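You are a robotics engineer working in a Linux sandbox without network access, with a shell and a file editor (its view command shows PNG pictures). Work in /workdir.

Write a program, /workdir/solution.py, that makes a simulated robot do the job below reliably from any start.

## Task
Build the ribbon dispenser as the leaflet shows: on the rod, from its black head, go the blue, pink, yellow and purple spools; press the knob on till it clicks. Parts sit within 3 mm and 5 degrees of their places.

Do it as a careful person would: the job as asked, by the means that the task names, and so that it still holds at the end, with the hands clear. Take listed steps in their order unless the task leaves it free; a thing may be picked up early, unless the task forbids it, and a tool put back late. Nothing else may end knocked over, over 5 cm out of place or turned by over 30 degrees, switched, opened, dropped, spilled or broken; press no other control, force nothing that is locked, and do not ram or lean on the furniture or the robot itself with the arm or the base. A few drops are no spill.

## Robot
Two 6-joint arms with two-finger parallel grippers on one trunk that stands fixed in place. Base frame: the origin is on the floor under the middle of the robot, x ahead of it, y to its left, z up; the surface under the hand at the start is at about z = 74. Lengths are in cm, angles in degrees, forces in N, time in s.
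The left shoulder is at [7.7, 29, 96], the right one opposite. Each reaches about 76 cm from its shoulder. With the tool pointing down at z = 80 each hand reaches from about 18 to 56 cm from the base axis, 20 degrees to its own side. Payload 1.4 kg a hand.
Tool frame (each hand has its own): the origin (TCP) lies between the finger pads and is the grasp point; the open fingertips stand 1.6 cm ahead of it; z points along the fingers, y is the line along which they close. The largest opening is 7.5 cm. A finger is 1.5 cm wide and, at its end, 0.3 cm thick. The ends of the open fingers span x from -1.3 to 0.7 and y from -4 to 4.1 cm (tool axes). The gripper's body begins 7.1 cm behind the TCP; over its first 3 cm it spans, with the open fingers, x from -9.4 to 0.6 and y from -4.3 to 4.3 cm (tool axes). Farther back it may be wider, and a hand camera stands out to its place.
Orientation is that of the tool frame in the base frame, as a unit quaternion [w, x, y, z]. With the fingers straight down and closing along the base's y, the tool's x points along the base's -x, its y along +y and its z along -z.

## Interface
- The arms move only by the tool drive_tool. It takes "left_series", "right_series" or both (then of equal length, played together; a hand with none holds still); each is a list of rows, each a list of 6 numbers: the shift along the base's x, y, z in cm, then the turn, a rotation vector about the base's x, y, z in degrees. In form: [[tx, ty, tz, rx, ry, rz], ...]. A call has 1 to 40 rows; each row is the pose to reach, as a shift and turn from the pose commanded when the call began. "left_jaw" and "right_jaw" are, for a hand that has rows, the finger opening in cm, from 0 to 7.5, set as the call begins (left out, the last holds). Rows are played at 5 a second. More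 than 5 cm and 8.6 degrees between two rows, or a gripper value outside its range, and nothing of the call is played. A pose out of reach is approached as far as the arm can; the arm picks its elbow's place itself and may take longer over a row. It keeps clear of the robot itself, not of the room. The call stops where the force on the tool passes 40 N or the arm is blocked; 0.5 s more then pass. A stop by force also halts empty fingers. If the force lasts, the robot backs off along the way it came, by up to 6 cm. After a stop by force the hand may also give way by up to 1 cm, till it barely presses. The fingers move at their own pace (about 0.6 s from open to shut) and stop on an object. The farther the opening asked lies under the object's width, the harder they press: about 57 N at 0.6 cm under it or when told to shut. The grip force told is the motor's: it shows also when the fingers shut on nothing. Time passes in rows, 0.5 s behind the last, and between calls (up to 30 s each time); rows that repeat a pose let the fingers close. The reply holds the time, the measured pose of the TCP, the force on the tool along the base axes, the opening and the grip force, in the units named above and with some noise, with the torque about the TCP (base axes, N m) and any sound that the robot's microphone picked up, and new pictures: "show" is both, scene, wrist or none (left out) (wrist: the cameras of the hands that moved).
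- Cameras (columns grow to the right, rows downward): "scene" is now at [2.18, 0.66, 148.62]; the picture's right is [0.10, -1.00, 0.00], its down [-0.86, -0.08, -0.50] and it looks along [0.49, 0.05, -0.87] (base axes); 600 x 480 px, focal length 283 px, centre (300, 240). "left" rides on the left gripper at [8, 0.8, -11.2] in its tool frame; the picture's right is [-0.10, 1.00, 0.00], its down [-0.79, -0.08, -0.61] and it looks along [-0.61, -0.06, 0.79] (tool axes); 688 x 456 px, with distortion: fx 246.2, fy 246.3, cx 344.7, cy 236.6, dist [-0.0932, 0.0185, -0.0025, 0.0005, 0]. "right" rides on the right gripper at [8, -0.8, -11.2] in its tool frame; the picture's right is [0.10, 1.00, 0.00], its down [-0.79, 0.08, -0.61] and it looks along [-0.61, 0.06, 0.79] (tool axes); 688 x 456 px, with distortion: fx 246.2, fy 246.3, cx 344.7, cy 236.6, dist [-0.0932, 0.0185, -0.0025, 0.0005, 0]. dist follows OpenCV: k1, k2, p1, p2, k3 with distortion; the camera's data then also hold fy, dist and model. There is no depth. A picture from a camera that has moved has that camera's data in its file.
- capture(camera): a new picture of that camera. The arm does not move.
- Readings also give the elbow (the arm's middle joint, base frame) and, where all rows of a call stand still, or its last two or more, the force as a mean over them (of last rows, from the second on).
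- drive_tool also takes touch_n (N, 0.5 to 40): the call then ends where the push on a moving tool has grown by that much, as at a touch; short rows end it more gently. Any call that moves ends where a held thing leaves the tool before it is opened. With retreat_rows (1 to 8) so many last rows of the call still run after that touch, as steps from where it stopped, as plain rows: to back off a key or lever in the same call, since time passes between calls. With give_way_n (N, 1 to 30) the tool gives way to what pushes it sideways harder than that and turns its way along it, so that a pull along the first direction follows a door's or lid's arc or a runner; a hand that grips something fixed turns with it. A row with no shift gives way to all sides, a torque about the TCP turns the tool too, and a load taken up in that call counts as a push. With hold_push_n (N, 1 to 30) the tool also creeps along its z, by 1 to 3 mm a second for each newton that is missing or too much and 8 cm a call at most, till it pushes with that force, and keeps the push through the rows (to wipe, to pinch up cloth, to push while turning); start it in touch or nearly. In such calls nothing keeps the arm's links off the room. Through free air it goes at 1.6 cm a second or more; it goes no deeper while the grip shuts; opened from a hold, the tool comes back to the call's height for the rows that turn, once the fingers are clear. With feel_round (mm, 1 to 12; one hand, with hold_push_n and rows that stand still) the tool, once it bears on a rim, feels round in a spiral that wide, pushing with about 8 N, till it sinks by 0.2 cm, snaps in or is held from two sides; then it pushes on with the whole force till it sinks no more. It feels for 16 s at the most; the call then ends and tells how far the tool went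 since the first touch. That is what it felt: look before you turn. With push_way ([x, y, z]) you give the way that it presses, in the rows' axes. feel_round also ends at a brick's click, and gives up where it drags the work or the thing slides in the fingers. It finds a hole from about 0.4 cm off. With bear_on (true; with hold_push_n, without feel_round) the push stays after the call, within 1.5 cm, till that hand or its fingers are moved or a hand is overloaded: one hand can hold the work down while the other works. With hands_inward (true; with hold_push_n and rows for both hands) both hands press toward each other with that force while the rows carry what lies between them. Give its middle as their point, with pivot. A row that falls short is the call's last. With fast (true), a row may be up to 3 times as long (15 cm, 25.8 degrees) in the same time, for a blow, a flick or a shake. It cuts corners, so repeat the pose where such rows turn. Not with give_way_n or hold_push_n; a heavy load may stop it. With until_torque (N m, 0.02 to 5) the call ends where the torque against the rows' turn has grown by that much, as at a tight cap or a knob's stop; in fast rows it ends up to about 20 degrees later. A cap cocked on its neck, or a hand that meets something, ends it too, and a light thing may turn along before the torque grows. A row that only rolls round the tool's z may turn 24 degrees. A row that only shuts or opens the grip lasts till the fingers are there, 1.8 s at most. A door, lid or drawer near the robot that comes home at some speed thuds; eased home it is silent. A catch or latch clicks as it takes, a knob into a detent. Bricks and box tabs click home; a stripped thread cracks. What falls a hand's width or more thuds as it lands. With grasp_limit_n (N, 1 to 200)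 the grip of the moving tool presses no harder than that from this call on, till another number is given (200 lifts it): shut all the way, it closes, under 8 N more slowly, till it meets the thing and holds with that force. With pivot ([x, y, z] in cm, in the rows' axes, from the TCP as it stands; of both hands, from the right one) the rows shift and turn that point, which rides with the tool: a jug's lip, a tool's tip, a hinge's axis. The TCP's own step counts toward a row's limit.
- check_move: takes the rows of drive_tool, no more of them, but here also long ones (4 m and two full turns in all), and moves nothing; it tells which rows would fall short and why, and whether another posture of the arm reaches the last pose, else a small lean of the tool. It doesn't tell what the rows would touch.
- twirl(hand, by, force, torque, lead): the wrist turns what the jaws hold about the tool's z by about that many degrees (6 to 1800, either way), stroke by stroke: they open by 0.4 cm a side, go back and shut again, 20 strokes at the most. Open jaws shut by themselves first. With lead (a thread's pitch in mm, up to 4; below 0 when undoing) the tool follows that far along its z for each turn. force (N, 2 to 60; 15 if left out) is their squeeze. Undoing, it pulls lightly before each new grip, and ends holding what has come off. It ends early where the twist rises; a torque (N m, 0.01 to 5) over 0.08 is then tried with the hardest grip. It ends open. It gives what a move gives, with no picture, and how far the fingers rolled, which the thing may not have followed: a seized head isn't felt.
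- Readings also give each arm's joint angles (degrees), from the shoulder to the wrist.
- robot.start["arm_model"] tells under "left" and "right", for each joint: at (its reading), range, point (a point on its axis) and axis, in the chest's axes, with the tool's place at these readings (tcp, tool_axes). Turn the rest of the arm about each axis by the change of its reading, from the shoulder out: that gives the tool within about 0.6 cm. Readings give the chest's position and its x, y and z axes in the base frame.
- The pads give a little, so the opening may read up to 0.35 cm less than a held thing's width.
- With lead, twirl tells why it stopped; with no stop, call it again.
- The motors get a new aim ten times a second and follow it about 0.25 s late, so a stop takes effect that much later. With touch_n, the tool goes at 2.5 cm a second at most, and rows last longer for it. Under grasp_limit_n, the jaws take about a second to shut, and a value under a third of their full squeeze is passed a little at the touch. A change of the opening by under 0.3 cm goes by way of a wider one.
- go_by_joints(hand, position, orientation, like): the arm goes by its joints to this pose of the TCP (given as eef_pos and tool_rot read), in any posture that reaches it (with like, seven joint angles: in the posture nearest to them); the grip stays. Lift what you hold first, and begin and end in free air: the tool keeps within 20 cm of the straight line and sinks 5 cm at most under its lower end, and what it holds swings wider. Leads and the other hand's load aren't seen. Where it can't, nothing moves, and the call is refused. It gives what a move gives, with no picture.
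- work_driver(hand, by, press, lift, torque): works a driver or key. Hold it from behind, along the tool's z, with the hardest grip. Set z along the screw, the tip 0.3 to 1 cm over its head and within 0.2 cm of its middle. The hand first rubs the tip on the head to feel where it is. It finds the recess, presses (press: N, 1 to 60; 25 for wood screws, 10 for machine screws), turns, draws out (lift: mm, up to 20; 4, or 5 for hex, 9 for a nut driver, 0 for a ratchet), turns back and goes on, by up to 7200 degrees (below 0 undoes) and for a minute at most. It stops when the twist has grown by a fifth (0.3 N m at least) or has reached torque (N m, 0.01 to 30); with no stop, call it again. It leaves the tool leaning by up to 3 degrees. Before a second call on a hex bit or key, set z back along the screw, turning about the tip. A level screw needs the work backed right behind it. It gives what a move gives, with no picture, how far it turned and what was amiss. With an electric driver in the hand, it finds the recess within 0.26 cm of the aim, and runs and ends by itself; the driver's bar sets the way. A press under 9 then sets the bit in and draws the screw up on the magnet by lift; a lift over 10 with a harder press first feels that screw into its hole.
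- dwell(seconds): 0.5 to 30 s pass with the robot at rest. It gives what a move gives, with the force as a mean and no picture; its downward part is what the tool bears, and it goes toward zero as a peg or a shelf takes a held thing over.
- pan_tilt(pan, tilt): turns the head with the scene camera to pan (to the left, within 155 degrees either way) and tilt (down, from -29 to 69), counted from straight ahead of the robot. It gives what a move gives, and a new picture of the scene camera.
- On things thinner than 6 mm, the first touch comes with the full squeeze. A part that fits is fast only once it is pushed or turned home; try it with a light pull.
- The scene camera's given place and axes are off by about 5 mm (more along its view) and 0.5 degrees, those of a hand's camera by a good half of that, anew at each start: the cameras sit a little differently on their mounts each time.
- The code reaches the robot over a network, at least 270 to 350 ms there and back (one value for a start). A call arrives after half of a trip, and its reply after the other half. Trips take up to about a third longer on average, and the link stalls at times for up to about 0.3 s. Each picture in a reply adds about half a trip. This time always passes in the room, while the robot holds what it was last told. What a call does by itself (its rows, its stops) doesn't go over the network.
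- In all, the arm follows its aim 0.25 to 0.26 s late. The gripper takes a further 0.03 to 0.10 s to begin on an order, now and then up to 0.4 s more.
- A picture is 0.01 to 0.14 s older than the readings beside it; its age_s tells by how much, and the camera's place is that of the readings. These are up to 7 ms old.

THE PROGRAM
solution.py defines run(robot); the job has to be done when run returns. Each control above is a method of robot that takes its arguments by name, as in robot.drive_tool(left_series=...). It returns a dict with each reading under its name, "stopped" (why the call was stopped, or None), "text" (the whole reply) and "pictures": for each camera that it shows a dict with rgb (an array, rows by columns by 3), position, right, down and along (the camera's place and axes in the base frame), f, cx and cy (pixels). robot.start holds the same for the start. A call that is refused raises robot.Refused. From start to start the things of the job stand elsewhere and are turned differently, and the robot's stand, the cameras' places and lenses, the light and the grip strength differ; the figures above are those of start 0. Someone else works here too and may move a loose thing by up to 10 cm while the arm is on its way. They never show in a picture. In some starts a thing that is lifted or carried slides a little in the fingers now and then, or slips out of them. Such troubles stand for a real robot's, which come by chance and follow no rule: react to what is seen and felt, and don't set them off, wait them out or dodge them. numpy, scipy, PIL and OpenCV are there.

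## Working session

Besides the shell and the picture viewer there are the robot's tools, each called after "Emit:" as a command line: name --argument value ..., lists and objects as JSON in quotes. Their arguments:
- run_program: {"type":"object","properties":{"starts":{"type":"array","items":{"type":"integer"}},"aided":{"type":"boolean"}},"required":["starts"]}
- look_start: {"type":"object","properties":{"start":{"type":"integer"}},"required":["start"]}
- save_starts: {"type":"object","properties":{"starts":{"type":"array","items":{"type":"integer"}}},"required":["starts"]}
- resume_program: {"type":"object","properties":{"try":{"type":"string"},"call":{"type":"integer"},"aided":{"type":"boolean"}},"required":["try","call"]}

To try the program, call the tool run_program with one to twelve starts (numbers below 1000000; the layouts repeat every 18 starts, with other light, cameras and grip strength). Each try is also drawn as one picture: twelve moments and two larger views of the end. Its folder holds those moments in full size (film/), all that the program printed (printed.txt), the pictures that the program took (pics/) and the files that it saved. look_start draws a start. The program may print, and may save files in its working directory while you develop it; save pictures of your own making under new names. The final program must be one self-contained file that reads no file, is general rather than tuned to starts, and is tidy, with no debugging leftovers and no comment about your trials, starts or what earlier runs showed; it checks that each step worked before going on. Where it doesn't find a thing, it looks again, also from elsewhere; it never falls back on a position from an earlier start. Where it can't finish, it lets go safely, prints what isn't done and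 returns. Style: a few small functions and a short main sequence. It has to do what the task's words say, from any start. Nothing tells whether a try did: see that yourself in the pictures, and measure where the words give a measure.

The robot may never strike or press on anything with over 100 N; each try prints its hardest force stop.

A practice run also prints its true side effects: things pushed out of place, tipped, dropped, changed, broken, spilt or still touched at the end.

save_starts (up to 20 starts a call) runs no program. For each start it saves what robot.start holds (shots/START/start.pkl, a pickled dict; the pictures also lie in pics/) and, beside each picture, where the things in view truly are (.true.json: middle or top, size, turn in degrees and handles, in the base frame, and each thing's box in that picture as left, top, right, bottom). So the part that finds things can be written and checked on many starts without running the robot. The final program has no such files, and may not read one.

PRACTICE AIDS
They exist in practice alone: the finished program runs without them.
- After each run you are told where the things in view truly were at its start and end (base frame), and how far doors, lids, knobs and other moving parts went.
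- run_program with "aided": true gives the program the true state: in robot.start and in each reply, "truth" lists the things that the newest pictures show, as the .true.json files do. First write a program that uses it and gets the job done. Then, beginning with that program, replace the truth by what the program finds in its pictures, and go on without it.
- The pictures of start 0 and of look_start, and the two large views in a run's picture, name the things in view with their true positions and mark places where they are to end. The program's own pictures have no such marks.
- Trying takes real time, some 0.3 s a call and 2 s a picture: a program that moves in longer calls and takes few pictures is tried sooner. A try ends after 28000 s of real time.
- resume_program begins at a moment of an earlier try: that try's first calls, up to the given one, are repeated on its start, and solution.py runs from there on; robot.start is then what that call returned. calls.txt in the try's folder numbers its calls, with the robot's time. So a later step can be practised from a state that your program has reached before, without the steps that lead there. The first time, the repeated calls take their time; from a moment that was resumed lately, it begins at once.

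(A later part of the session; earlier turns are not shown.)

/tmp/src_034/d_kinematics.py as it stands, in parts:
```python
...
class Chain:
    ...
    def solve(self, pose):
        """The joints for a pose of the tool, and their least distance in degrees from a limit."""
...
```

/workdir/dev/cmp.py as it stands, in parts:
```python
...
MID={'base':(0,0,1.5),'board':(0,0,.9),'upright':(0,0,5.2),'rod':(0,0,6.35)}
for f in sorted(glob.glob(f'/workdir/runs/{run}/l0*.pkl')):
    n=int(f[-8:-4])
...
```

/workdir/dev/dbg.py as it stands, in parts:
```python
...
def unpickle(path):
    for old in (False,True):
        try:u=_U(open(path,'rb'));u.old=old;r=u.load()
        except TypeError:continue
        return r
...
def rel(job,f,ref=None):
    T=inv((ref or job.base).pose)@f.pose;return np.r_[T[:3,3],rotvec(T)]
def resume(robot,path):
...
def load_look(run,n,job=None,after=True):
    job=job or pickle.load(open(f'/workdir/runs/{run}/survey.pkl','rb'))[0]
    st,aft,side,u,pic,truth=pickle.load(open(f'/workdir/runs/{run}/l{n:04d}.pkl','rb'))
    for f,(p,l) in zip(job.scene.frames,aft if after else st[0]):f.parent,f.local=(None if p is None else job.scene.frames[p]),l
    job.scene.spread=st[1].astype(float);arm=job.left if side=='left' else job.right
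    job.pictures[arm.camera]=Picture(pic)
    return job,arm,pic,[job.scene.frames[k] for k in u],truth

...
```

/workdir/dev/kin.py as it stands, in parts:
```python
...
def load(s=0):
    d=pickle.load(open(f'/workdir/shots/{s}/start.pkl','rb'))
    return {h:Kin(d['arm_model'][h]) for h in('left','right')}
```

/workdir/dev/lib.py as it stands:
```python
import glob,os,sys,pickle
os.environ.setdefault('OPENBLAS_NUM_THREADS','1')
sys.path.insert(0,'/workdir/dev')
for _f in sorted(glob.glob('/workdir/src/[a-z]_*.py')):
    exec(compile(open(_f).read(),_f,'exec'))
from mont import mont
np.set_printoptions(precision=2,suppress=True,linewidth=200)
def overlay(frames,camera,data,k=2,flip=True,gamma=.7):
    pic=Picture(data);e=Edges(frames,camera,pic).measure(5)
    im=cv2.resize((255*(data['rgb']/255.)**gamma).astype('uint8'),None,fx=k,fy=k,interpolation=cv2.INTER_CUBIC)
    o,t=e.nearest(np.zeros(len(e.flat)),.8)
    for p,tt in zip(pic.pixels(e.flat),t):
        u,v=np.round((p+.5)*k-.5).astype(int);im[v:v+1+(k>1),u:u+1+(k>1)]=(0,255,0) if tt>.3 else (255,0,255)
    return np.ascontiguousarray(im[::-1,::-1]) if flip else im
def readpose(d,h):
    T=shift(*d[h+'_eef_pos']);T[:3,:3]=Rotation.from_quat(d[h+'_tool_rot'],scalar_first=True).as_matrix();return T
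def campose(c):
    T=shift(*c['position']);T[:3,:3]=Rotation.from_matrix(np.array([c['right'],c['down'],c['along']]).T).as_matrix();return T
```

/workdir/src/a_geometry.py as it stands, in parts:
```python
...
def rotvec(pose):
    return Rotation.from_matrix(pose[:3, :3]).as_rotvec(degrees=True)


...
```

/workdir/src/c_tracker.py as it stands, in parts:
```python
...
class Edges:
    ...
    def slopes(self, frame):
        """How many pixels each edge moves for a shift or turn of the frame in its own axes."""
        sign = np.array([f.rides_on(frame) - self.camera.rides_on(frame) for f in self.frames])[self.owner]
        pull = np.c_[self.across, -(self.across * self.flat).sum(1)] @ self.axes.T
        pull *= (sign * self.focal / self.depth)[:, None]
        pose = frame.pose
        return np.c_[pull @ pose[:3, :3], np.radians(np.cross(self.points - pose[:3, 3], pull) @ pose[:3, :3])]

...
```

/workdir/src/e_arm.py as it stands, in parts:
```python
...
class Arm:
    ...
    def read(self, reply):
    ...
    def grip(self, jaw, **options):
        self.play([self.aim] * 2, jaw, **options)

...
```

```bash
cd /workdir; cat src/d_kinematics.py src/e_arm.py
```

```text
# ---------------------------------------------------------------- moving

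JOINTS = [0, 1, 3, 4, 5, 6]  # the readings that belong to joints that move


def swing(a, b, axis):
    """The turn about the axis that leads from direction a to direction b."""
    return np.degrees(np.arctan2(np.linalg.det([axis, a, b]), a @ b - (a @ axis) * (b @ axis)))


class Chain:
    """An arm's kinematics: a yaw joint, three pitch joints and two joints that cross in the wrist."""

    def __init__(self, model, chest):
        self.rest, self.range = np.array(model["at"])[JOINTS], np.array(model["range"])[JOINTS]
        self.points = apply(chest, model["point"])[JOINTS]
        self.axes = unit(np.array(model["axis"])[JOINTS] @ chest[:3, :3].T)
        self.tool = chest @ pose_of(model["tcp"], model["tool_axes"])
        self.wrist = self.points[5] + self.axes[5] * (self.axes[5] @ (self.points[4] - self.points[5]))

    def links(self, joints):
        """How each link has moved from its rest."""
        moves = [shift(*point) @ turn(*axis * change) @ shift(*-point)
                 for point, axis, change in zip(self.points, self.axes, joints - self.rest)]
        return list(itertools.accumulate(moves, np.matmul))

    def pose(self, joints):
        return self.links(joints)[-1] @ self.tool

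    def slopes(self, joints):
        """The tool's shift and turn for a degree of each joint."""
        links = self.links(joints)
        axes = np.array([link[:3, :3] @ axis for link, axis in zip(links, self.axes)])
        levers = (links[-1] @ self.tool)[:3, 3] - [apply(link, point) for link, point in zip(links, self.points)]
        return np.vstack([np.radians(np.cross(axes, levers)).T, axes.T])

    def solve(self, pose):
        """The joints for a pose of the tool, and their least distance in degrees from a limit."""
        foot, shoulder, elbow, forearm = self.points[:4]
        up, pitch, _, _, lean, roll = self.axes
        move = pose @ inv(self.tool)
        yaw = swing(self.wrist - foot, apply(move, self.wrist) - foot, up)
        move = shift(*foot) @ turn(*-yaw * up) @ shift(*-foot) @ move
        aim, before = move[:3, :3] @ roll, swing(pitch, roll, lean)
        leaned, pitched = np.sign(before) * angle(pitch, aim) - before, swing(roll, aim, pitch)
        rolled = swing(lean, (turn(*-leaned * lean) @ turn(*-pitched * pitch) @ move)[:3, :3] @ lean, roll)
        span = apply(move, self.wrist) + apply(turn(*pitched * pitch), forearm - self.wrist) - shoulder
        upper, lower = elbow - shoulder, forearm - elbow
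        cos = (span @ span - upper @ upper - lower @ lower) / (2 * norm(upper) * norm(lower))
        bent = np.degrees(np.arccos(np.clip(cos, -1, 0.99))) - swing(upper, lower, pitch)
        raised = swing(upper + apply(turn(*bent * pitch), lower), span, pitch)
        joints = (self.rest + [yaw, raised, bent, pitched - raised - bent, leaned, rolled] + 180) % 360 - 180
        stretch = norm(upper) + norm(lower) - norm(span) - 0.2
        return joints, min((joints - self.range[:, 0]).min() - 1, (self.range[:, 1] - joints).min() - 1, 3 * stretch)

    def nearest(self, pose):
        """Joints within their limits that come close to the pose."""
        return np.clip(self.solve(pose)[0], self.range[:, 0] + 1, self.range[:, 1] - 1)
class Trouble(Exception):
    """A step went wrong and may be tried again."""


STICTION = np.array([0.2, 0.35, -0.45, 0.5, 0.5, 0.5])  # how far each joint may rest off its command
GIRTH = (5, 5, 6, 4, 4, 3.5)  # the arm's radius at each joint
DOWN = turn(0, 180)


class Arm:
    """One arm. It takes true poses, and learns from its camera how they differ from its readings."""

    def __init__(self, job, side):
        start, scene = job.robot.start, job.scene
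        self.job, self.side, self.sign = job, side, 1 if side == "left" else -1
        self.chain = Chain(start["arm_model"][side], pose_of(start["chest position"], start["chest axes"]))
        self.aim = self.pose_in(start)
        mount = inv(self.aim) @ camera_pose(start["pictures"][side])
        self.reading = scene.add("reading", None, self.aim)
        self.tool = scene.add(side + " hand", self.reading, np.eye(4), palm_shape(mount), (0.7, 3.2))
        self.camera = scene.add("camera", self.tool, mount, doubt=(0.3, 0.3))
        self.fingers = [scene.add("finger", self.tool, np.eye(4), finger_shape(s)) for s in (1, -1)]
        self.held, self.lessons, self.weights, self.leftover = None, [], np.zeros(21), np.zeros(6)
        self.width, self.force, self.checks = None, None, 0
        self.hold, self.bound_for = None, []  # how it took its last part, and where it is to go with it
        self.clear = self.aim  # where it last was in free air
        self.read(start)
        scene.fit(self.camera, Picture(start["pictures"][side]), [self.camera], tries=12)  # on its own fingers

    def pose_in(self, reply):
        w, *xyz = reply[self.side + "_tool_rot"]
        return pose_of(reply[self.side + "_eef_pos"], Rotation.from_quat([*xyz, w]).as_matrix().T)

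    def read(self, reply):
        before, self.reading.local = self.reading.local, self.pose_in(reply)
        self.tool.local = inv(self.reading.local) @ moved(self.reading.local, self.error(self.reading.local))
        way = between(before, self.reading.local)
        way = min(norm(way[:3]) + 0.3 * norm(way[3:]), 15)
        self.job.scene.loosen(self.tool, (0.04 + 0.02 * way, 0.15 + 0.05 * way))
        self.width = reply[self.side + "_width"]
        self.force = np.array(reply.get(self.side + "_mean force", reply[self.side + "_ft_force"]))
        for finger, side in zip(self.fingers, (1, -1)):
            finger.local, finger.pinched = shift(y=side * self.width / 2), bool(self.held)

    def causes(self, reading):
        """How joint offsets, sag, and offsets at the tool and at the shoulder would displace the tool."""
        slopes = self.chain.slopes(self.chain.nearest(reading))
        lever = reading[:3, :3] @ (-4.4, 0, -11)
        load = (np.degrees(slopes[2]) + np.cross(slopes[3:].T, lever)[:, 2]) * (0, 0.012, 0.012, 0.06, 0.08, 0)
        at_tool = np.vstack([reading[:3, :3], np.zeros((3, 3))])
        return np.hstack([slopes * (0.3, 0.2, 0.5, 2, 1.5, 3), slopes * load, 0.25 * at_tool,
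                          np.diag([0.7, 0.7, 0.4, 0.5, 0.5, 0.5])])

    def error(self, reading):
        return self.causes(reading) @ self.weights + self.leftover

    def learn(self):
        """Takes in where the last picture has shown the tool to be."""
        causes, error = self.causes(self.reading.pose), between(self.reading.pose, self.tool.pose)
        self.lessons = [old for old in self.lessons if norm(old[0] - causes) > 0.4] + [(causes, error)]
        noise = np.array([0.1, 0.1, 0.1, 0.25, 0.25, 0.25])
        rows = np.vstack([c / noise[:, None] for c, _ in self.lessons])
        wanted = np.hstack([e / noise for _, e in self.lessons])
        self.weights = np.linalg.solve(rows.T @ rows + np.eye(rows.shape[1]), rows.T @ wanted)
        self.leftover = error - causes @ self.weights

    def command(self, pose):
        """The reading at which the tool truly has this pose."""
        return moved(pose, -self.error(moved(pose, -self.error(pose))))

    def reach(self, pose):
        """Degrees left to the nearest joint limit."""
        margin = self.chain.solve(pose)[1]
        return self.chain.solve(moved(pose, -self.error(pose)))[1] if abs(margin) < 15 else margin

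    def body(self, pose):
        """The whole arm at that pose of the tool, as balls: rows of middle and radius."""
        links = self.chain.links(self.chain.nearest(pose))
        joints = [np.r_[apply(link, point), radius] for link, point, radius in zip(links, self.chain.points, GIRTH)]
        hand = np.vstack([self.tool.skin, *(apply(finger.local, finger.skin) for finger in self.fingers)])[::5]
        return np.vstack([*(np.linspace(a, b, 9) for a, b in itertools.pairwise(joints[1:])),
                          np.c_[apply(pose, hand), np.zeros(len(hand))]])

    def leeway(self, pose):
        """How far the arm would be from the other one, both where that is and where it is bound for."""
        other, own = self.job.other(self), self.body(self.command(pose))
        poses = [other.aim] + [other.command(goal) for goal in other.bound_for if other.held]
        theirs = np.vstack([other.body(at) for at in poses])
        return (cdist(own[:, :3], theirs[:, :3]) - own[:, 3:] - theirs[:, 3]).min()

    def play(self, commands, jaw=None, **options):
        """Drives through the commands, and tells whether something has kept the arm from their end."""
        if jaw is not None:
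            options[self.side + "_jaw"] = float(np.clip(jaw, 0, 7.5))
        for _ in range(4 + len(commands) // 40):
            way = [self.aim, *commands[:40]]
            options[self.side + "_series"] = [between(self.aim, command).tolist() for command in way[1:]]
            reply = self.job.call("drive_tool", **options)
            short = re.search(r"out of reach.*?(\d+)", reply["text"])
            played = int(short[1]) if short else len(way) - 1
            self.aim, commands = way[played], commands[played:]
            off = between(self.aim, self.reading.pose)
            if reply["stopped"] or short or "hold_push_n" in options or norm(off[:3]) > 1.0 or norm(off[3:]) > 2.5:
                self.aim, self.checks = self.reading.pose, 0
            self.check_hold()
            crowded = "meet the other arm" in reply["text"]
            self.job.elbow_room += 1.5 * crowded
            if reply["stopped"] or crowded:
                passed = way[max(np.argmin([norm(between(command, self.aim)) for command in way]) - 5, 0)]
                self.clear = moved(passed, self.error(passed)) if self.clear is None else self.clear
                return True
            if not commands:
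                return False
        return norm(between(self.aim, commands[-1]) / (1, 1, 1, 3, 3, 3)) > 1

    def drive(self, commands, jaw=None):
        if self.play(commands, jaw):
            raise Trouble(f"the {self.side} arm was stopped")

    def check_hold(self):
        if self.held and self.width < self.held.pinched - 0.45:
            part = self.let_go()
            self.job.lose(part)
            raise Trouble(f"the {part.name} slipped out of the fingers")

    def revise_grip(self, drawback):
        """Plans from now on with the part as it is seen to sit in the fingers."""
        old = self.hold.grip
        self.hold = self.hold._replace(grip=Grip(old.cost + drawback, inv(self.held.local), old.width, old.let_go, 1.2))

    def let_go(self):
        part, self.held = self.held, None
        self.job.scene.put(part, self.job.board, part.pose, (0.1, 1.5))
        return part

    def line(self, goal, pace):
        """Commands along the straight way to the goal, so many cm apart."""
        way = between(self.aim, self.command(goal))
        count = int(max(norm(way[:3]), norm(way[3:]) / 2.7) / pace) + 1
        return [moved(self.aim, way * (k + 1) / count) for k in range(count)]

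    def quiver(self, command):
        """Shakes the command by about the joints' stiction, so that the joints come to the middle of it."""
        shake = self.chain.slopes(self.chain.nearest(command)) @ STICTION
        return [moved(command, shake * size * (-1) ** k) for k, size in enumerate(np.linspace(1.7, 0.5, 8))]

    def move(self, goal, pace=1.0, exact=False, free=True):
        """Goes straight to the goal. An exact move through free air also shows where the command truly lies."""
        commands = self.line(goal, pace)
        self.drive(commands + (self.quiver(commands[-1]) if exact else []) + commands[-1:])
        if exact and free and norm(self.force) < 3.6:
            self.checks = min(self.checks + 1, 6)
            self.aim = moved(self.aim, between(self.aim, self.reading.pose) / (self.checks + 0.2))

    def wriggle(self, goal, sway, pivot):
        """Creeps to the goal and rocks the held part about a point on its axis, so that its end finds its mate."""
        way, part = between(self.aim, self.command(goal)), self.held.local @ shift(z=pivot)
        rocks = [turn(z=17 * k) @ turn(sway * np.sin(k * np.pi / 2)) @ turn(z=-17 * k) for k in range(33)]
        self.drive([moved(self.aim, way * (k + 1) / 33) @ part @ rock @ inv(part) for k, rock in enumerate(rocks)])

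    def grip(self, jaw, **options):
        self.play([self.aim] * 2, jaw, **options)

    def travel(self, goal, jaw=None):
        """Goes to the goal: straight up, across by the joints at the lowest height that is clear, and down."""
        ends, ways = (self.aim, self.command(goal)), []
        lowest = min(end[2, 3] for end in ends)
        for height in np.arange(lowest, max(lowest + 1, self.job.board.place[2] + 25), 2.0):
            up, down = ([self.chain.nearest(shift(z=z) @ end) for z in np.linspace(0, max(height - end[2, 3], 0), 6)]
                        for end in ends)
            across = self.by_joints([up[-1], down[-1]])
            stops = [*zip(across, itertools.repeat(jaw or self.width)), *zip(across, [self.width] * 4)]
            room = min(self.job.room(self, moved(c, self.error(c)), width, slack=1.0) for c, width in stops)
            ways.append((room, self.by_joints(up), across + self.by_joints(down[::-1])))
            if room > 1.5:
                break
        self.clear, (_, rise, rest) = None, max(ways, key=lambda way: way[0])
        if jaw and self.job.room(self, self.tool.pose, jaw, slack=1.0) < 1.5:
            self.drive(rise)
            rise = []
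        self.drive(rise + rest + [self.chain.pose(down[0])] * 3, jaw)
        self.clear, self.checks = goal, min(self.checks, 0.4)

    def by_joints(self, stops):
        """Commands that lead through these sets of joint angles, and slow down toward both ends."""
        lengths = [0]
        for a, b in zip(stops, stops[1:]):
            speeds = [self.chain.slopes(joints) @ (b - a) for joints in (a, (a + b) / 2, b)]
            lengths.append(lengths[-1] + 1e-6 + max(max(norm(s[:3]) / 2.0, norm(s[3:]) / 5.5) for s in speeds))
        even = np.linspace(0, 1, int(lengths[-1]) + (4 if lengths[-1] > 0.01 else 2))[1:]
        eased = (even - 0.06 * np.sin(2 * np.pi * even)) * lengths[-1]
        courses = [np.interp(eased, lengths, joint) for joint in np.transpose(stops)]
        return [self.chain.pose(joints) for joints in np.transpose(courses)]

    def park(self):
        """Takes the hand to its own side, out of the scene camera's view of the board."""
        goal = shift(*self.chain.points[0][:2] + (19, 13 * self.sign), self.chain.points[1][2]) @ turn(y=-10) @ DOWN
        if not self.held and norm(self.tool.place - goal[:3, 3]) > 4:
            self.travel(goal)


def camera_pose(data):
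    return pose_of(data["position"], [data["right"], data["down"], data["along"]])
```

```bash
cd /workdir; ls runs/046_start1005 | grep -v "^[lo]0" | head -40; cat > /tmp/a.py <<'E'
import sys;sys.path.insert(0,'/workdir/dev')
from dbg import *
for n in (336,342,346):
    job=resume(None,f'runs/046_start1005/tr{n}.pkl');a=job.left
    j,m=a.chain.solve(a.reading.pose);print(n,j,m,a.chain.range.T, a.hold.grip.cost, rotvec(a.hold.grip.tool))
    J=a.chain.slopes(j);J=np.vstack([np.degrees(J[:3])/100,J[3:]]);print(np.linalg.svd(J)[1], np.abs(np.linalg.inv(J.T))[:3].round(0))
E
python3 /tmp/a.py; sed -n '330,350p' runs/046_start1005/calls.txt | cut -c1-200
```

```text
calls.txt
film
film.png
log.txt
pics
printed.txt
s0002.pkl
solution.py
step0.pkl
step1.pkl
step10.pkl
step11.pkl
step12.pkl
step2.pkl
step3.pkl
step4.pkl
step5.pkl
step6.pkl
step7.pkl
step8.pkl
step9.pkl
tr336.pkl
tr342.pkl
tr346.pkl
tr413.pkl
336 [ 24.82  66.53  23.25  73.9   66.55 -64.53] -0.06870821232350582 [[-148.  -88.    2.  -88.    2. -118.]
 [ 173.  118.  175.   88.  178.  118.]] 0.5 [-110.4   110.4    29.58]
[1.89 1.42 1.   0.38 0.31 0.02] [[ 1. 21. 41. 21.  0.  1.]
 [ 2.  8. 16.  7.  0.  2.]
 [ 0.  6. 15. 10.  0.  0.]]
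342 [ 24.01  65.67  24.49  72.84  64.18 -64.76] 0.0791479030327849 [[-148.  -88.    2.  -88.    2. -118.]
 [ 173.  118.  175.   88.  178.  118.]] 1.8333333333333333 [-109.94  111.49   30.  ]
[1.9  1.41 1.   0.38 0.3  0.02] [[ 1. 19. 37. 19.  0.  1.]
 [ 2.  7. 13.  6.  1.  2.]
 [ 0.  5. 14.  9.  0.  0.]]
346 [ 23.87  64.58  25.23  73.57  66.06 -64.67] 0.1748144047810825 [[-148.  -88.    2.  -88.    2. -118.]
 [ 173.  118.  175.   88.  178.  118.]] 3.1666666666666665 [-109.94  111.49   30.  ]
[1.89 1.41 1.   0.38 0.31 0.02] [[ 1. 17. 34. 17.  0.  1.]
 [ 2.  6. 13.  5.  0.  2.]
 [ 0.  5. 13.  9.  0.  0.]]
330 1097.6 s drive_tool
331 1104.6 s drive_tool
332 1105.0 s capture
333 1117.3 s drive_tool
334 1119.5 s drive_tool
335 1119.9 s capture
336 1123.9 s drive_tool
337 1125.5 s drive_tool
338 1127.0 s drive_tool
339 1128.2 s drive_tool
340 1138.0 s drive_tool
341 1139.9 s drive_tool
342 1141.4 s drive_tool
343 1142.9 s drive_tool
344 1144.3 s drive_tool
345 1145.6 s drive_tool
346 1147.8 s drive_tool
347 1149.2 s drive_tool
348 1150.7 s drive_tool
349 1151.9 s drive_tool
350 1167.7 s drive_tool
```

```bash
cd /workdir; cat src/g_find.py
```

```text
# ---------------------------------------------------------------- finding things

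def plan_view(job, camera, plane, size, cell):
    """The camera's last picture as laid on a plane: the tint and the place of each cell."""
    ticks = [np.arange(-half, half + cell / 2, cell) for half in size]
    places = apply(plane, np.stack([*np.meshgrid(*ticks, indexing="ij"), np.zeros(list(map(len, ticks)))], -1))
    seen = apply(inv(camera.pose), places)
    flat, picture = seen[..., :2] / np.maximum(seen[..., 2:], 0.1), job.pictures[camera]
    tints = np.log(picture.sample(np.clip(flat, -3, 3)) + 2) @ TINT
    return np.where(picture.inside(flat)[..., None], tints, np.nan), places


def tint_of(paint):
    return np.log(PAINT[paint]) @ TINT


def likeness(tints, wanted):
    """How much the tints look like the wanted ones, from 0 to 1; shade and glare count less than hue."""
    off, depth = tints - wanted, norm(wanted[..., 1:], axis=-1)
    paler = (off[..., 1:] * unit(wanted[..., 1:])).sum(-1) ** 2
    other_hue = (off[..., 1:] ** 2).sum(-1) - paler
    return np.nan_to_num(np.exp(-0.5 * ((off[..., 0] / 0.3) ** 2 + paler / (0.08 + 0.4 * depth) ** 2
                                        + other_hue / (0.08 + 0.2 * depth) ** 2)))


def find_board(job):
    """Looks for a wooden oblong of the board's size with the table round it."""
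    for pan, tilt in ((0, 58), (25, 55), (-25, 55), (0, 42)):
        job.overview(pan, tilt)
        guesses = []
        for yaw in range(-45, 46, 3):
            tints, places = plan_view(job, job.camera, shift(45, 0, TABLE + BOARD_THICK) @ turn(z=yaw), (45, 80), 0.5)
            warmth = np.nan_to_num(np.clip(tints[..., 1], -0.25, 0.15)).astype(np.float32)
            inner, outer = (cv2.blur(warmth, (137 + rim, 43 + rim)) for rim in (0, 12))
            score = inner - outer
            guesses.append((score.max(), shift(*places.reshape(-1, 3)[score.argmax()]) @ turn(z=yaw)))
        job.scene.put(job.board, job.floor, max(guesses, key=lambda g: g[0])[1], ((1.5, 1.5, 0), (0, 0, 3)))
        job.scene.fit(job.camera, job.pictures[job.camera], [job.board, job.camera])
        if job.board.match > 0.4:
            return
        job.lose(job.board)
    raise Trouble("the board was not found")


def base_guesses(job, camera):
    """Places on the board with two dark slots, as far apart as the base's, and places round its last one."""
    slots = np.zeros((2, 27, 81), np.float32)
    for slot, column in zip(slots, (9, 71)):
        slot[:, column - 8:column + 9], slot[:, column - 2:column + 3] = 1 / 12, -1 / 5
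    guesses = []
    for yaw in range(-88, 90, 4):
        tints, places = plan_view(job, camera, job.board.pose @ shift(z=BASE_TOP) @ turn(z=yaw), (32, 32), 0.2)
        light = np.nan_to_num(tints[..., 0], nan=3).astype(np.float32)
        score = np.minimum(*(cv2.filter2D(light, -1, slot) for slot in slots))
        score *= cv2.blur(likeness(tints, tint_of("beech")), (85, 43)) ** 2
        guesses.append((score.max(), pose_of(places.reshape(-1, 3)[score.argmax()] - BASE_TOP * Z,
                                             (job.board.pose @ turn(z=yaw))[:3, :3].T)))
    return ([max(guesses[first:first + 5], key=lambda g: g[0])[1] for first in range(0, len(guesses), 5)]
            + [job.base.pose @ shift(x, y) for x, y in itertools.product(np.arange(-3, 4, 1.5), repeat=2)])


def rested(job, part, pose):
    """The pose raised or lowered till the part rests on what is under it."""
    points = apply(pose, part.skin)
    above = points.mean(0) + 1000 * Z
    far = cast([job.around, job.board, job.base], above, points - above)[0]
    return shift(z=((far - 1) * (points[:, 2] - above[2])).max(initial=-5)) @ pose


def stands_round(part, rest):
    """Whether the part, lying like this, looks the same from all sides."""
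    return len(part.twins) > 4 and abs(rest[2, 2]) > 0.9


def likelihood(job, places):
    """Parts are less likely behind and beside the board, where other things lie."""
    x, y, _ = apply(inv(job.board.pose), places).T
    return np.where((-19 < x) & (x < 11) & (np.abs(y) < 37), 1, 0.4)


class Search:
    """A search for one part among the colours, on and round the board, that the other things do not explain."""
    SIZE, CELL = np.array([22, 46]), 0.25

    def __init__(self, job, camera, part):
        self.job, self.part, self.eye, self.camera, self.picture = job, part, camera.place, camera, job.pictures[camera]
        self.arms = [(frame, frame.local) for frame in job.scene.frames if not frame.rides_on(job.floor)]
        self.plane = job.board.pose @ shift(1, 0, 1)
        tints, places = plan_view(job, camera, self.plane, self.SIZE, self.CELL)
        self.rays = (places - self.eye).reshape(-1, 3)
        self.depth, expected = cast([f for f in job.scene.frames if f is not part], self.eye, self.rays)
        off = (tints.reshape(-1, 3) - expected)[norm(expected - tint_of("board"), axis=1) < 0.05]
        self.tints = tints.reshape(-1, 3) - np.nanmedian(np.vstack([off, np.zeros(3)]), 0)
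        self.explained = likeness(self.tints, np.where(np.isnan(expected), tint_of("table"), expected))
        paints = {part.shape[0].paint} | ({"white"} if part in job.spools else set())
        own, rival = (np.max([likeness(self.tints, tint_of(paint)) for paint in group], 0)
                      for group in (paints, PAINT.keys() - paints - {"pit", "slot", "steel"}))
        mask = (own > np.maximum(rival, self.explained + 0.05)) & (self.depth > 0.8)
        for colour in set(COLOURS) - paints:
            self.explained = np.maximum(self.explained, likeness(self.tints, tint_of(colour)))
        other = np.maximum(self.explained, rival * np.isnan(expected[:, 0])) ** 2 + 0.01
        main, *trim = (likeness(self.tints, tint_of(s.paint)) ** 2 for s in part.shape if s.paint in PAINT)
        self.evidence = np.log(0.2 + np.max([2 * main / (main + other), *(t / (t + other) for t in trim)], 0))
        self.evidence = np.where(np.isnan(tints[..., 0]), 0, self.evidence.reshape(places.shape[:2]))
        mask = cv2.morphologyEx(mask.reshape(places.shape[:2]).astype(np.uint8), cv2.MORPH_OPEN, np.ones((3, 3)))
        count, labels = cv2.connectedComponents(cv2.morphologyEx(mask, cv2.MORPH_CLOSE, np.ones((5, 5))))
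        cells = np.prod(np.sort(np.ptp(part.shape[0].skin, axis=0))[1:]) * 18
        self.patches = sorted((np.flatnonzero(labels == k) for k in range(1, count)),
                              key=lambda patch: abs(np.log(len(patch) / cells)))[:5]

    def guesses(self):
        """The odds, pose and patch of each way the part may lie: in its place or holder, or where its colour shows."""
        job, part = self.job, self.part
        yield 1, job.base.pose @ part.home, []
        if part in job.uprights:
            yield 2, job.board.pose @ shift(HOLDER_X, HOLDER_YS[job.uprights.index(part)], 0.2), []
        if part is job.rod:
            yield 2, job.board.pose @ shift(*ROD_REST) @ turn(90), []
        middle, shifts = part.shape[0].skin.mean(0), [shift(x, y) for x in (-1, 0, 1) for y in (-1, 0, 1)]
        for patch, rest in itertools.product(self.patches, part.rests):
            ray = np.r_[cv2.minAreaRect(self.rays[patch, :2].astype(np.float32))[0], self.rays[0, 2]]
            odds = (1 if rest is part.rests[0] else 0.7) * likelihood(job, self.eye + ray)
            for move in shifts if stands_round(part, rest) else spins(10):
                pose = rested(job, part, shift(*self.eye + ray) @ move @ rest @ shift(*-middle))
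                along = (apply(pose, middle)[2] - self.eye[2]) / ray[2] - 1
                yield odds, shift(*ray[:2] * along) @ pose, patch

    def fill(self, odds, pose, patch):
        """The odds, times the share of the patch and of the part's outline in which the colours suit the pose."""
        self.job.scene.put(self.part, self.job.board, pose, RESTING, shift(*apply(pose, self.part.skin.mean(0))))
        near = np.flatnonzero(norm(np.cross(unit(self.rays), pose[:3, 3] - self.eye), axis=1)
                              < norm(self.part.skin, axis=1).max())
        depth, expected = cast([self.part], self.eye, self.rays[near])
        own, covered = likeness(self.tints[near], expected), depth < self.depth[near]
        shares = (own / (own + self.explained[near] + 0.02))[covered]
        return odds * shares.sum() / (len(np.union1d(near[covered], patch)) + 20)

    def support(self, clouds):
        """For each cloud of points that fill the part, how much the colours behind it speak for it."""
        eye = apply(inv(self.plane), self.eye)
        rays = apply(inv(self.plane), clouds) - eye
        far = np.maximum(rays[..., 2] / -eye[2], 0.1)
        spots = eye[:2] + rays[..., :2] / far[..., None]
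        cells = (np.clip(spots, -self.SIZE, self.SIZE) + self.SIZE) / self.CELL + 0.5
        cells = tuple(np.moveaxis(cells.astype(int), -1, 0))
        seen = (far < self.depth.reshape(self.evidence.shape)[cells]) & (np.abs(spots) < self.SIZE).all(-1)
        spots = (spots - spots.mean(1, keepdims=True)) * far[..., None]
        area = np.sqrt(np.linalg.det(spots.transpose(0, 2, 1) @ spots))
        return np.where(seen, self.evidence[cells], -0.1).mean(1) * np.sqrt(area)

    def revisit(self):
        """Puts the hands' models where they were for this picture."""
        for frame, local in self.arms:
            frame.local = local
        return self.camera, self.picture


def spot(job, camera, part, needed=0.12):
    """Looks for the part in the camera's last picture, and tells whether it is there."""
    scene, picture, before, found = job.scene, job.pictures[camera], (part.parent, part.pose), []
    if part is job.base:
        for pose in base_guesses(job, camera):
            scene.put(part, job.board, pose, RESTING)
            found.append((scene.seek(part, camera, picture) - 0.25, part.pose))
    else:
        search = Search(job, camera, part)
        for odds, pose, patch in sorted(search.guesses(), key=lambda guess: -search.fill(*guess))[:8]:
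            search.fill(odds, pose, patch)
            match = scene.seek(part, camera, picture)
            found.append((search.fill(odds, part.pose, patch) * (match - 0.15), part.pose))
    score, pose = max(found, key=lambda f: f[0], default=(0, None))
    part.score = score  # DEV
    parent, pose = (job.board, pose) if score > needed else before
    part.right_way_round = 0
    scene.put(part, parent, pose, RESTING, shift(*apply(pose, part.skin.mean(0))))
    return score > needed


def tumbled(job, part, views):
    """Poses of any kind that suit the colours in all views, bred from random ones behind each patch."""
    random, middle, bred = job.scene.random, part.skin.mean(0), []
    points = random.uniform(part.skin.min(0), part.skin.max(0), (600, 3))
    points = points[np.min([solid.distance(points) for solid in part.shape], 0) < 0][:90] - middle
    sights = ((view.eye, view.rays[random.choice(patch, 200)]) for view in views[-3:] for patch in view.patches)
    for eye, rays in sights:
        places = eye + rays * (1 + (9 * random.random((200, 1)) ** 2 - 1) / rays[:, 2:])
        turns, scores = Rotation.random(200, random).as_matrix(), np.full(200, -np.inf)
        for size in np.geomspace(1.5, 0.08, 100):
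            shifts, twists = random.normal(size=(2, len(places), 3)) * size * random.random((len(places), 1))
            new = places + shifts, Rotation.from_rotvec(twists * 0.4).as_matrix() @ turns
            score = sum(view.support(points @ new[1].transpose(0, 2, 1) + new[0][:, None]) for view in views)
            score -= np.abs(score) * (1 - likelihood(job, new[0]))
            better = score > scores
            places[better], turns[better], scores[better] = new[0][better], new[1][better], score[better]
            keep = np.argsort(-scores)[:max(10, int(0.94 * len(scores)))]
            places, turns, scores = places[keep], turns[keep], scores[keep]
        bred += [(score, pose_of(place, axes.T) @ shift(*-middle)) for score, place, axes in zip(scores, places, turns)]
    poses = []
    for _, pose in sorted(bred, key=lambda each: -each[0]):
        apart = np.array([cdist(apply(pose, part.skin), apply(other, part.skin)).min(1).max() for other in poses])
        if len(poses) < 7 and all(apart > 0.7) and sum(apart < 5) < 4:
            poses.append(pose)
    return poses


def outline(job, part, views, reach):
    """The part's edges in all views (each a camera and its picture) taken together, and their slopes."""
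    edges = [Edges(job.scene.frames, *view, part).measure(reach) for view in views]
    edges = [each for each in edges if len(each.weight)] or edges
    slopes = np.vstack([each.slopes(part) for each in edges])
    for name in ("offsets", "quality", "weight", "lit"):
        setattr(edges[0], name, np.concatenate([getattr(each, name) for each in edges]))
    return edges[0], slopes


def spot_fallen(job, part, views):
    """Looks for a part that may lie in any way, in several views at once, and tells how well it suits them."""
    scene, found, middle = job.scene, [], shift(*part.shape[0].skin.mean(0))
    for pose in [part.pose] * (not job.is_lost(part)) + tumbled(job, part, views):
        for doubt in (0.5, 0.3, 0.12):
            scene.put(part, job.board, pose, (doubt, 18 * doubt), pose @ middle)
            edges, slopes = outline(job, part, map(Search.revisit, views), int(4 + 40 * doubt))
            pose = pose @ step(edges.search(slopes, scene.root(part), scene.random, 30))
        filled = max(view.fill(1, pose, []) for view in views)
        edges = outline(job, part, map(Search.revisit, views), 4)[0]
        match = edges.weight @ edges.nearest(0 * edges.weight, 1.3)[1] / (edges.weight.sum() + 15)
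        found.append((match * np.sqrt(filled), pose))
    score, pose = max(found, key=lambda f: f[0], default=(0, NOWHERE))
    part.found = found  # DEV
    scene.put(part, job.board if score else job.floor, pose, (0.15, 2.5), pose @ middle)
    part.right_way_round = 3 * pose[2, 2]
    for view in views:
        job.tell_ends(part, *view.revisit())
    return score


def find(job, thing):
    """Looks for a lost thing with the scene camera, and then from several sides with the hands' cameras."""
    job.overview()
    job.scene.fit(job.camera, job.pictures[job.camera], [job.camera])
    views = [Search(job, job.camera, thing)]
    if not spot(job, job.camera, thing) and thing is not job.base:
        spot_fallen(job, thing, views)
    stations = [(None, 30), (None, 30), (None, 70), (-20, 10), (20, 10), (-3, 50), (3, 50), (None, -20)]
    for count, (y, yaw) in enumerate(stations):
        points = apply(thing.pose, thing.skin)
        place = np.r_[points[:, :2].mean(0), points[:, 2].max()]
        if y or job.is_lost(thing):
            place = apply(job.board.pose, (-2, y or (-1) ** count * 10, 1))
        arm = job.left if place[1] > job.board.place[1] else job.right
        arm = job.other(arm) if count == 1 else arm
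        try:
            job.other(arm).park()
            watch(job, arm, [place + Z], -yaw * arm.sign, 55, 25)
            job.look(arm)
        except Trouble:
            continue
        if thing is job.base:
            score = spot(job, arm.camera, thing)
        else:
            views.append(Search(job, arm.camera, thing))
            score = spot_fallen(job, thing, views) * (len(views) > 2)
        if score > 0.47 - 0.03 * count:
            job.scene.fit(arm.camera, job.pictures[arm.camera])
            return True
    job.lose(thing)
    return False


def survey(job):
    """Finds the board and all that lies on it, and lets each hand see how its readings are off."""
    find_board(job)
    for thing in [job.base, *job.parts]:
        spot(job, job.camera, thing)
    job.scene.fit(job.camera, job.pictures[job.camera])
    for arm in job.arms:
        for y, yaw in ((8, 50), (18, 0)):
            watch(job, arm, [apply(job.board.pose, (0, y * arm.sign, 0))], -yaw * arm.sign, 50, 29)
            job.look(arm)
        for thing in [job.base, *job.parts]:
            if job.is_lost(thing) or (thing.shown > 40 and (thing.place - job.board.place)[1] * arm.sign > 0):
                spot(job, arm.camera, thing)
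        job.scene.fit(arm.camera, job.pictures[arm.camera])
        arm.park()
```

```bash
cd /workdir; cat dev/p.py; cat > /tmp/b.py <<'E'
import sys,glob,re;sys.path.insert(0,'/workdir/dev')
from dbg import *
for run in sys.argv[1:]:
    job=unpickle(f'runs/{run}/step0.pkl')[0]
    steps=[(int(m[1]),int(m[2])) for m in re.finditer(r'STEP (\d+) \S+ \S+ call (\d+)',open(f'runs/{run}/log.txt').read())]
    res={}
    for f in sorted(glob.glob(f'runs/{run}/l0*.pkl')):
        n=int(f[-8:-4]);st=min([s for s,c in steps if c>=n],default=13)
        aft=pickle.load(open(f,'rb'))[1]
        for a in job.arms:
            j,m=a.chain.solve(aft[job.scene.frames.index(a.reading)][1])
            res[st]=min(res.get(st,(999,)),(round(j[2]-13),a.side[0]))
    print(run,' '.join(f'{k}:{v[0]}{v[1]}' for k,v in res.items()))
E
python3 /tmp/b.py $(ls runs | grep -E "^04[0126]_")
```

```text
import sys; sys.path.insert(0,'/workdir/dev')
from dbg import *
LAY={0:(45,0),1:(55,-10),2:(50,-10),3:(50,0),4:(45,5),5:(55,5),6:(40,5),7:(50,10),8:(45,-5),9:(50,5),10:(40,10),13:(40,10),17:(45,10)}
def mk(s):
    job=Job(Fake(pickle.load(open(f'/workdir/shots/{s}/start.pkl','rb'))))
    job.scene.put(job.board,job.floor,shift(LAY[s][0]-3.5,LAY[s][1],74.6),(0,0))
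    for f,p in zip([job.base]+job.parts,nominal(job,s)):job.scene.put(f,job.board,job.board.pose@p,(.1,1))
    for a in job.arms:a.reading.local=shift(26,43*a.sign,96)@DOWN
    return job
def d(h,f=None):
    if h is None:return 'None'
    k='' if f is None else (f.grips+f.odd_grips).index(h.grip)
    return f'{h.arm.side[0]}{k} w{h.grip.width} c{h.cost:.1f} z{h.pose[:3,2].round(1)}'.replace('0.','.').replace('  ',' ')
GOAL=dict(zip(range(9),zip((0,0,-2.65,.15,0,.05,.5,0,0),(0,0,0,-3.3,-.35,0,15.5,-2.4,0))))
def show(job,f,depth=0):
    w=[1]
    y,a=GOAL[job.parts.index(f)];t=time.time();g=job.base.pose@shift(y=y)@f.home
    try:
        w,en=plan(job,f,g,a*Y,{'rod':[job.left],'knob':[job.right]}.get(f.name,job.arms))
        r=[d(h,f) for h in w]+([d(en[w[-1].arm,w[-1].grip])] if w[-1] else [])
        if len(w)>1:r+=[str(apply(inv(job.board.pose),w[1].pose[:3,3]).round(0)),w[2] and same_pinch(w[1],w[2])]
    except Trouble as e:r=['NO WAY']
    print(f.name[:3],*r,'%.0fs'%(time.time()-t),sep=' | ',flush=True)
    if not w[-1] and depth<2:
        job.scene.put(f,job.board,w[1].pose@inv(w[1].grip.tool)@inv(w[1].grip.let_go),(.1,1));print('     ->',f.pose[:3,2].round(1),end=' ');show(job,f,depth+1)
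if __name__=='__main__':
  for s in map(int,sys.argv[1:]):
    job=mk(s);print('--',s)
    for f in job.parts:show(job,f);seat(job,f)
040_start10 0:103r 1:63l 2:82l 3:48r 4:39r 5:48r 6:29r 7:39r 8:30r 9:83l 10:53r 11:56r 12:54r
040_start12 0:96r 1:45l 2:39l 3:35r 4:44r 5:46r 6:43r 7:43r 8:38r 9:51l 10:43r 11:43r 12:66r
040_start14 0:71l 1:46l 2:27l 3:13r 4:40r 5:13r 6:9r 7:49r 8:33l 9:37r 10:36l 11:9l 12:27l
040_start16 0:88r 1:46l 2:30l 3:25r 4:39r 5:39r 6:31r 7:34l 8:36r
040_start8 0:89l 1:42l 2:31l 3:34r 4:36r 5:54r 6:40l 7:54r 8:47r 9:46l 10:60r 13:46l
040_start9 0:65r 1:49l 2:33l 3:27r 4:40r 5:19r 6:36r 7:39r 8:31r 13:64lTraceback (most recent call last):
  File "/tmp/b.py", line 4, in <module>
    job=unpickle(f'runs/{run}/step0.pkl')[0]
        ~~~~~~~~^^^^^^^^^^^^^^^^^^^^^^^^^
  File "/workdir/dev/dbg.py", line 12, in unpickle
    try:u=_U(open(path,'rb'));u.old=old;r=u.load()
             ~~~~^^^^^^^^^^^
FileNotFoundError: [Errno 2] No such file or directory: 'runs/041_start8/step0.pkl'
```

```bash
cd /workdir; python3 /tmp/b.py $(ls runs | grep -E "^04[26]_"); (python3 dev/p.py 1 > /tmp/p1.txt &  python3 dev/p.py 5 > /tmp/p5.txt; wait); cat /tmp/p1.txt /tmp/p5.txt
```

```text
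042_start18 0:103r 1:46l 2:43l 3:54r 4:61r 5:49r 6:46r 7:43r 8:59r 9:84l 10:74r 11:30l 12:75r
042_start19 0:66l 1:35r 2:37l 3:28r 4:54r 5:36r 6:40r 7:37r 8:35r 9:40r 10:36r 11:31r 12:68r
042_start23 0:77r 1:50l 2:38l 3:9r 4:31r 5:29r 6:26r 7:53r 8:44l 9:45r 10:43l 11:34l 12:50r
042_start25 0:81r 1:36l 2:35l 3:9r 4:29r 5:30r 6:15r 7:43l 8:57l 9:50r 10:43l 11:30l 12:49r
042_start31 0:102r 1:63l 2:80l 3:32r 4:41r 5:34r 6:31r 7:53r 8:48r 9:98l 10:52r 11:64l 12:52r
042_start40 0:98l 1:41l 2:53l 3:34r 4:45r 5:32r 6:37r 7:43r 8:48r 9:78l 10:61r 11:42l 12:62r
046_start1001 0:86r 1:41l 2:42l 3:27r 4:44r 5:23r 6:9r 7:54r 8:31r 9:66l 10:54r 11:38l 12:55r
046_start1005 0:73l 1:50l 2:34l 3:9r 4:29r 5:25r 6:26r 7:46l 8:44l 9:47r 10:52r 11:18l 12:44l
-- 1
upr | r5 w1.0 c1.5 z[ .7 . -.7] | r w1.0 c1.3 z[ .7 . -.7] | 1s
upr | l4 w1.0 c1.0 z[ .6 . -.8] | l w1.0 c1.4 z[ .6 . -.8] | 1s
blu | r0 w5.2 c.7 z[ .7 -.1 -.7] | r0 w5.2 c.8 z[ .1 .5 -.9] | r4 w5.2 c.3 z[-. -.3 -1. ] | r w5.2 c1.3 z[ .2 .3 -.9] | [  4. -24.   4.] | True | 5s
pin | r1 w5.2 c.9 z[ .6 -.5 -.7] | r1 w5.2 c.7 z[-.  .4 -.9] | r4 w5.2 c.1 z[-. -.3 -1. ] | r w5.2 c1.6 z[ .2 .3 -.9] | [ -4. -15.   4.] | True | 7s
yel | r0 w5.2 c.7 z[ .7 .1 -.7] | r0 w5.2 c.9 z[ .  .5 -.9] | r7 w5.2 c1.1 z[-. -. -1.] | r w5.2 c2.4 z[ .3 . -1. ] | [  4. -15.   4.] | True | 8s
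pur | r0 w5.2 c.7 z[ .6 .4 -.7] | r0 w5.2 c.0 z[-.  .5 -.9] | r10 w5.2 c1.5 z[-. -. -1.] | r w5.2 c3.8 z[ .3 . -1. ] | [ -4. -21.   4.] | True | 6s
rod | l3 w2.38 c.5 z[-. -.7 -.7] | l w2.38 c1.8 z[ .1 -.7 -.7] | 2s
kno | r0 w2.4 c1.8 z[-.1 .5 -.9] | r w2.4 c1.1 z[-.  .9 -.5] | 3s
han | r4 w2.0 c2.3 z[ .  .7 -.7] | r w2.0 c1.5 z[ .  .7 -.7] | 1s
-- 5
upr | l4 w1.0 c1.0 z[ .6 . -.8] | l w1.0 c1.1 z[ .6 . -.8] | 1s
upr | l1 w1.0 c.3 z[ .3 . -.9] | l w1.0 c.6 z[ .3 . -.9] | 0s
blu | r3 w5.2 c1.4 z[ .8 .2 -.6] | r3 w5.2 c1.7 z[ .1 -.4 -.9] | r4 w5.2 c.3 z[ .1 .3 -.9] | r w5.2 c2.7 z[ .4 .3 -.9] | [  4. -27.   4.] | True | 12s
pin | r0 w5.2 c.7 z[ .3 .6 -.7] | r0 w5.2 c.9 z[ .1 -.5 -.9] | r4 w5.2 c.1 z[ .  .3 -1. ] | r w5.2 c3.4 z[ .4 .3 -.9] | [ -7. -15.   4.] | True | 12s
yel | r1 w5.2 c.9 z[ .7 .3 -.7] | r1 w5.2 c1.2 z[-.1 .4 -.9] | r4 w5.2 c.3 z[ .3 -.2 -.9] | r w5.2 c3.6 z[ .4 .3 -.9] | [  0. -15.   4.] | True | 13s
pur | r0 w5.2 c.7 z[ .6 -.3 -.7] | r0 w5.2 c.2 z[-.3 .4 -.9] | r7 w5.2 c.8 z[ . -. -1.] | r w5.2 c5.3 z[ .5 . -.9] | [ -4. -21.   4.] | True | 7s
rod | l1 w2.38 c.7 z[-. -.3 -1. ] | l w2.38 c1.5 z[-. -.3 -1. ] | 1s
kno | r0 w2.4 c1.8 z[-.1 .5 -.9] | r w2.4 c.9 z[-.  .9 -.5] | 4s
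han | l4 w2.0 c2.3 z[-. -.7 -.7] | l w2.0 c1.9 z[-. -.7 -.7] | 1s
```

```bash
cd /workdir; dev/lg 046_start1001 100 125 | cut -c1-200; dev/lg 046_start1001 198 204 | cut -c1-200; cat dev/zoom.py | head -30
```

```text
 plan upright [3.48 22.56 .28 -.09 .1 .21]
pick upright 
 [41] r drive 34 t190 lag [.09 .08 -.02 .34 -.03 -.02] w.70 [0 0 0]
 [42] l drive 4 t192 lag [-.04 .08 -.16 .11 .11 .02] w2.20 [2 0 -1]
 [43] l drive 26 t198 lag [-.09 .04 .05 .43 .05 .06] w2.61 [0 0 1]
 ends upright .0 -> 23.2 
 [44] look l [-.04 -.18 .12 -.74 .31 -.03] boar 238/.72 base 292/.80 upri 104/.47
 [45] l drive 17 t203 lag [-.06 -.07 -.13 -.13 .11 -.01] w2.61 [0 0 0]
 [46] look l [-.02 .03 .01 -.02 -.21 .06] boar 202/.76 base 284/.82 upri 96/.50
 [47] l drive 10 t207 lag [.12 0 .03 .03 -.12 -.21] w2.61 [1 0 1]
 [48] l grip 2 t209 lag [.07 -.01 .02 .02 -.07 -.13] w.90 [0 0 0]
 [49] l drive 23 t215 lag [-.11 -.12 .13 -.16 .26 -.45] w.90 [1 0 0]
 FOLLOW handle 135 .29 .51 [.14 .25 .77 2.01 -19.6 -.38]
 [50] look l [.03 .06 -.02 .25 .19 -.03] boar 320/.74 base 220/.75 upri 67/.75
 inhand upright [.19 -.03 -.15 -.06 1.52 -.19] 
watch right 
 [52] r drive 45 t229 lag [-.14 -.17 .1 -.29 .27 -.04] w.70 [-2 -1 0]
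 FOLLOW handle 143 .27 .73 [-.15 -.49 -.46 -5.52 12.46 .02]
 [53] look r [.07 -.16 -.11 -.25 .08 -.04] boar 144/.75 base 247/.74 base 247/.74 upri 45/.84
 inhand upright [.07 -.02 .03 -.17 .57 -.26] 
 [54] l drive 11 t234 lag [0 .06 0 .13 -.09 .1] w.90 [0 -1 -1]
 FOLLOW handle 131 .29 .44 [.18 .2 -.27 -1.89 -10.74 .35]
 [55] look l [-.03 -.05 .05 -.01 -.07 -.05] boar 318/.74 base 222/.75 upri 70/.70
 RAISED handle .49 [-5.83 1.98 1.02] [28.52 -4.18 -177.62]
 [56] look r [0 .01 0 .01 -.01 0] boar 144/.73 base 249/.73 upri 46/.71
 inhand upright [.06 -.02 .04 .14 .68 -.39] 
regrip pink spool 
pick pink spool 
 [102] r drive 5 t406 lag [.04 .12 .12 .05 -.14 .34] w6.35 [-1 -1 0]
 [103] r drive 24 t412 lag [.05 -.17 .14 -.44 -.2 .01] w6.84 [0 1 0]
 FOLLOW handle 65 .25 .76 [-.02 .69 -.41 1.49 16.67 -.41]
 [104] look r [-.06 .2 0 .09 .53 .3] boar 118/.59 base 107/.77 pink 162/.76
 [105] r drive 17 t417 lag [.05 -.04 .02 -.15 -.01 -.21] w6.84 [0 1 0]
import sys; sys.path.insert(0,'/workdir/dev')
from dbg import *
# zoom.py RUN half_px n:frameindex:x,y,z ...   (frame: b=base r=rod k=knob h=handle)
job=resume(None,'/workdir/runs/014_start0/step6.pkl');ims=[];H=int(sys.argv[2]);k=max(1,240//H)
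for a in sys.argv[3:]:
    n,f,p=a.split(':');job,arm,pic,u,truth=load_look(sys.argv[1],int(n),job)
    fr={'b':job.base,'r':job.rod,'k':job.knob,'h':job.handle,'B':job.board,'t':arm.tool}[f]
    P=Picture(pic);s=apply(inv(arm.camera.pose)@fr.pose,np.array(eval(p),float));c=P.pixels(s[:2]/s[2]).round().astype(int)
    c=np.clip(c,H,np.array(pic['rgb'].shape[1::-1])-H)
    im=pic['rgb'][c[1]-H:c[1]+H,c[0]-H:c[0]+H];im=cv2.resize((255*(im/255.)**.55).astype('uint8'),None,fx=k,fy=k,interpolation=cv2.INTER_CUBIC)
    e=Edges(job.scene.frames,arm.camera,P).measure(5);o,t=e.nearest(np.zeros(len(e.flat)),.8)
    for q,tt in zip(P.pixels(e.flat),t):
        u,v=np.round((q-c+H+.5)*k-.5).astype(int)
        if u>0 and v>0:im[v:v+2,u:u+2]=(0,255,0) if tt>.3 else (255,0,255)
    ims.append(im[::-1,::-1,::-1])
while len(ims)%3 and len(ims)>3:ims.append(ims[0]*0)
cv2.imwrite('/workdir/v.png',np.vstack([np.hstack(ims[i:i+3]) for i in range(0,len(ims),3)]))
```

```bash
cd /workdir; python3 dev/zoom.py 046_start1001 110 44:h:0,0,0 50:h:0,0,0 53:h:0,0,0; cat > /tmp/c.py <<'E'
import sys,glob,re;sys.path.insert(0,'/workdir/dev')
from dbg import *
run=sys.argv[1]
job=resume(None,f'runs/{run}/step0.pkl')
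for f in sorted(glob.glob(f'runs/{run}/l0*.pkl'))[:int(sys.argv[2])]:
    n=int(f[-8:-4]);job,arm,*_=load_look(run,n,job);print(n,arm.side,rel(job,job.handle,job.board))
E
python3 /tmp/c.py 046_start1001 26; grep -A1 "spot.*handle" runs/046_start1001/log.txt
```

```text
4 left [-6.02  1.85  0.56  0.12  0.02  0.18]
6 left [-5.99  1.86  0.56  0.16 -0.17  0.19]
9 right [  -6.02    1.88    0.57    0.19    0.1  -179.88]
11 right [ -5.99   1.93   0.56  -0.2    0.12 180.  ]
14 left [ -5.99   1.94   0.56  -0.1    0.17 179.94]
16 left [  -6.      1.93    0.57    0.06   -0.05 -179.9 ]
19 left [  -6.01    1.93    0.58    0.04   -0.05 -179.9 ]
21 right [  -6.02    1.93    0.58    0.05   -0.1  -179.95]
23 left [  -6.02    1.93    0.58    0.04   -0.1  -179.95]
24 right [  -6.02    1.93    0.58    0.07   -0.14 -179.96]
26 left [  -6.02    1.93    0.58    0.07   -0.15 -179.96]
27 right [  -6.03    1.94    0.58    0.06   -0.19 -179.98]
35 right [  -6.03    1.94    0.57    0.07   -0.2  -179.94]
37 right [  -6.03    1.94    0.57    0.07   -0.21 -179.91]
40 right [  -6.04    1.94    0.57    0.04   -0.21 -179.89]
44 left [  -6.04    1.91    0.59    0.12   -0.1  -180.  ]
46 left [ -6.03   1.9    0.6    0.07  -0.02 179.96]
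50 left [ -5.89   2.18   1.36 -30.45  -3.6  177.01]
53 right [ -6.07   1.64   0.98 -10.47   2.12 179.46]
55 left [  -5.83    1.98    0.53   28.52   -4.18 -177.62]
56 right [ -5.86   1.81   0.87 -27.93   2.32 177.59]
58 left [ -5.85   1.81   0.87 -27.46   2.31 177.67]
59 right [ -5.88   1.81   0.86 -27.2    2.25 177.71]
67 right [ -5.9    1.8    0.86 -26.88   2.11 177.75]
69 right [ -5.92   1.8    0.85 -26.54   2.   177.83]
72 right [ -5.94   1.79   0.85 -26.17   1.94 177.94]
spot  camera handle
    True 0.37 [-6.14  1.96  0.6  -0.03  0.05  0.23]
--
spot  camera handle
    True 0.42 [  -5.98    1.9     0.59    1.8    -0.01 -179.86]
```

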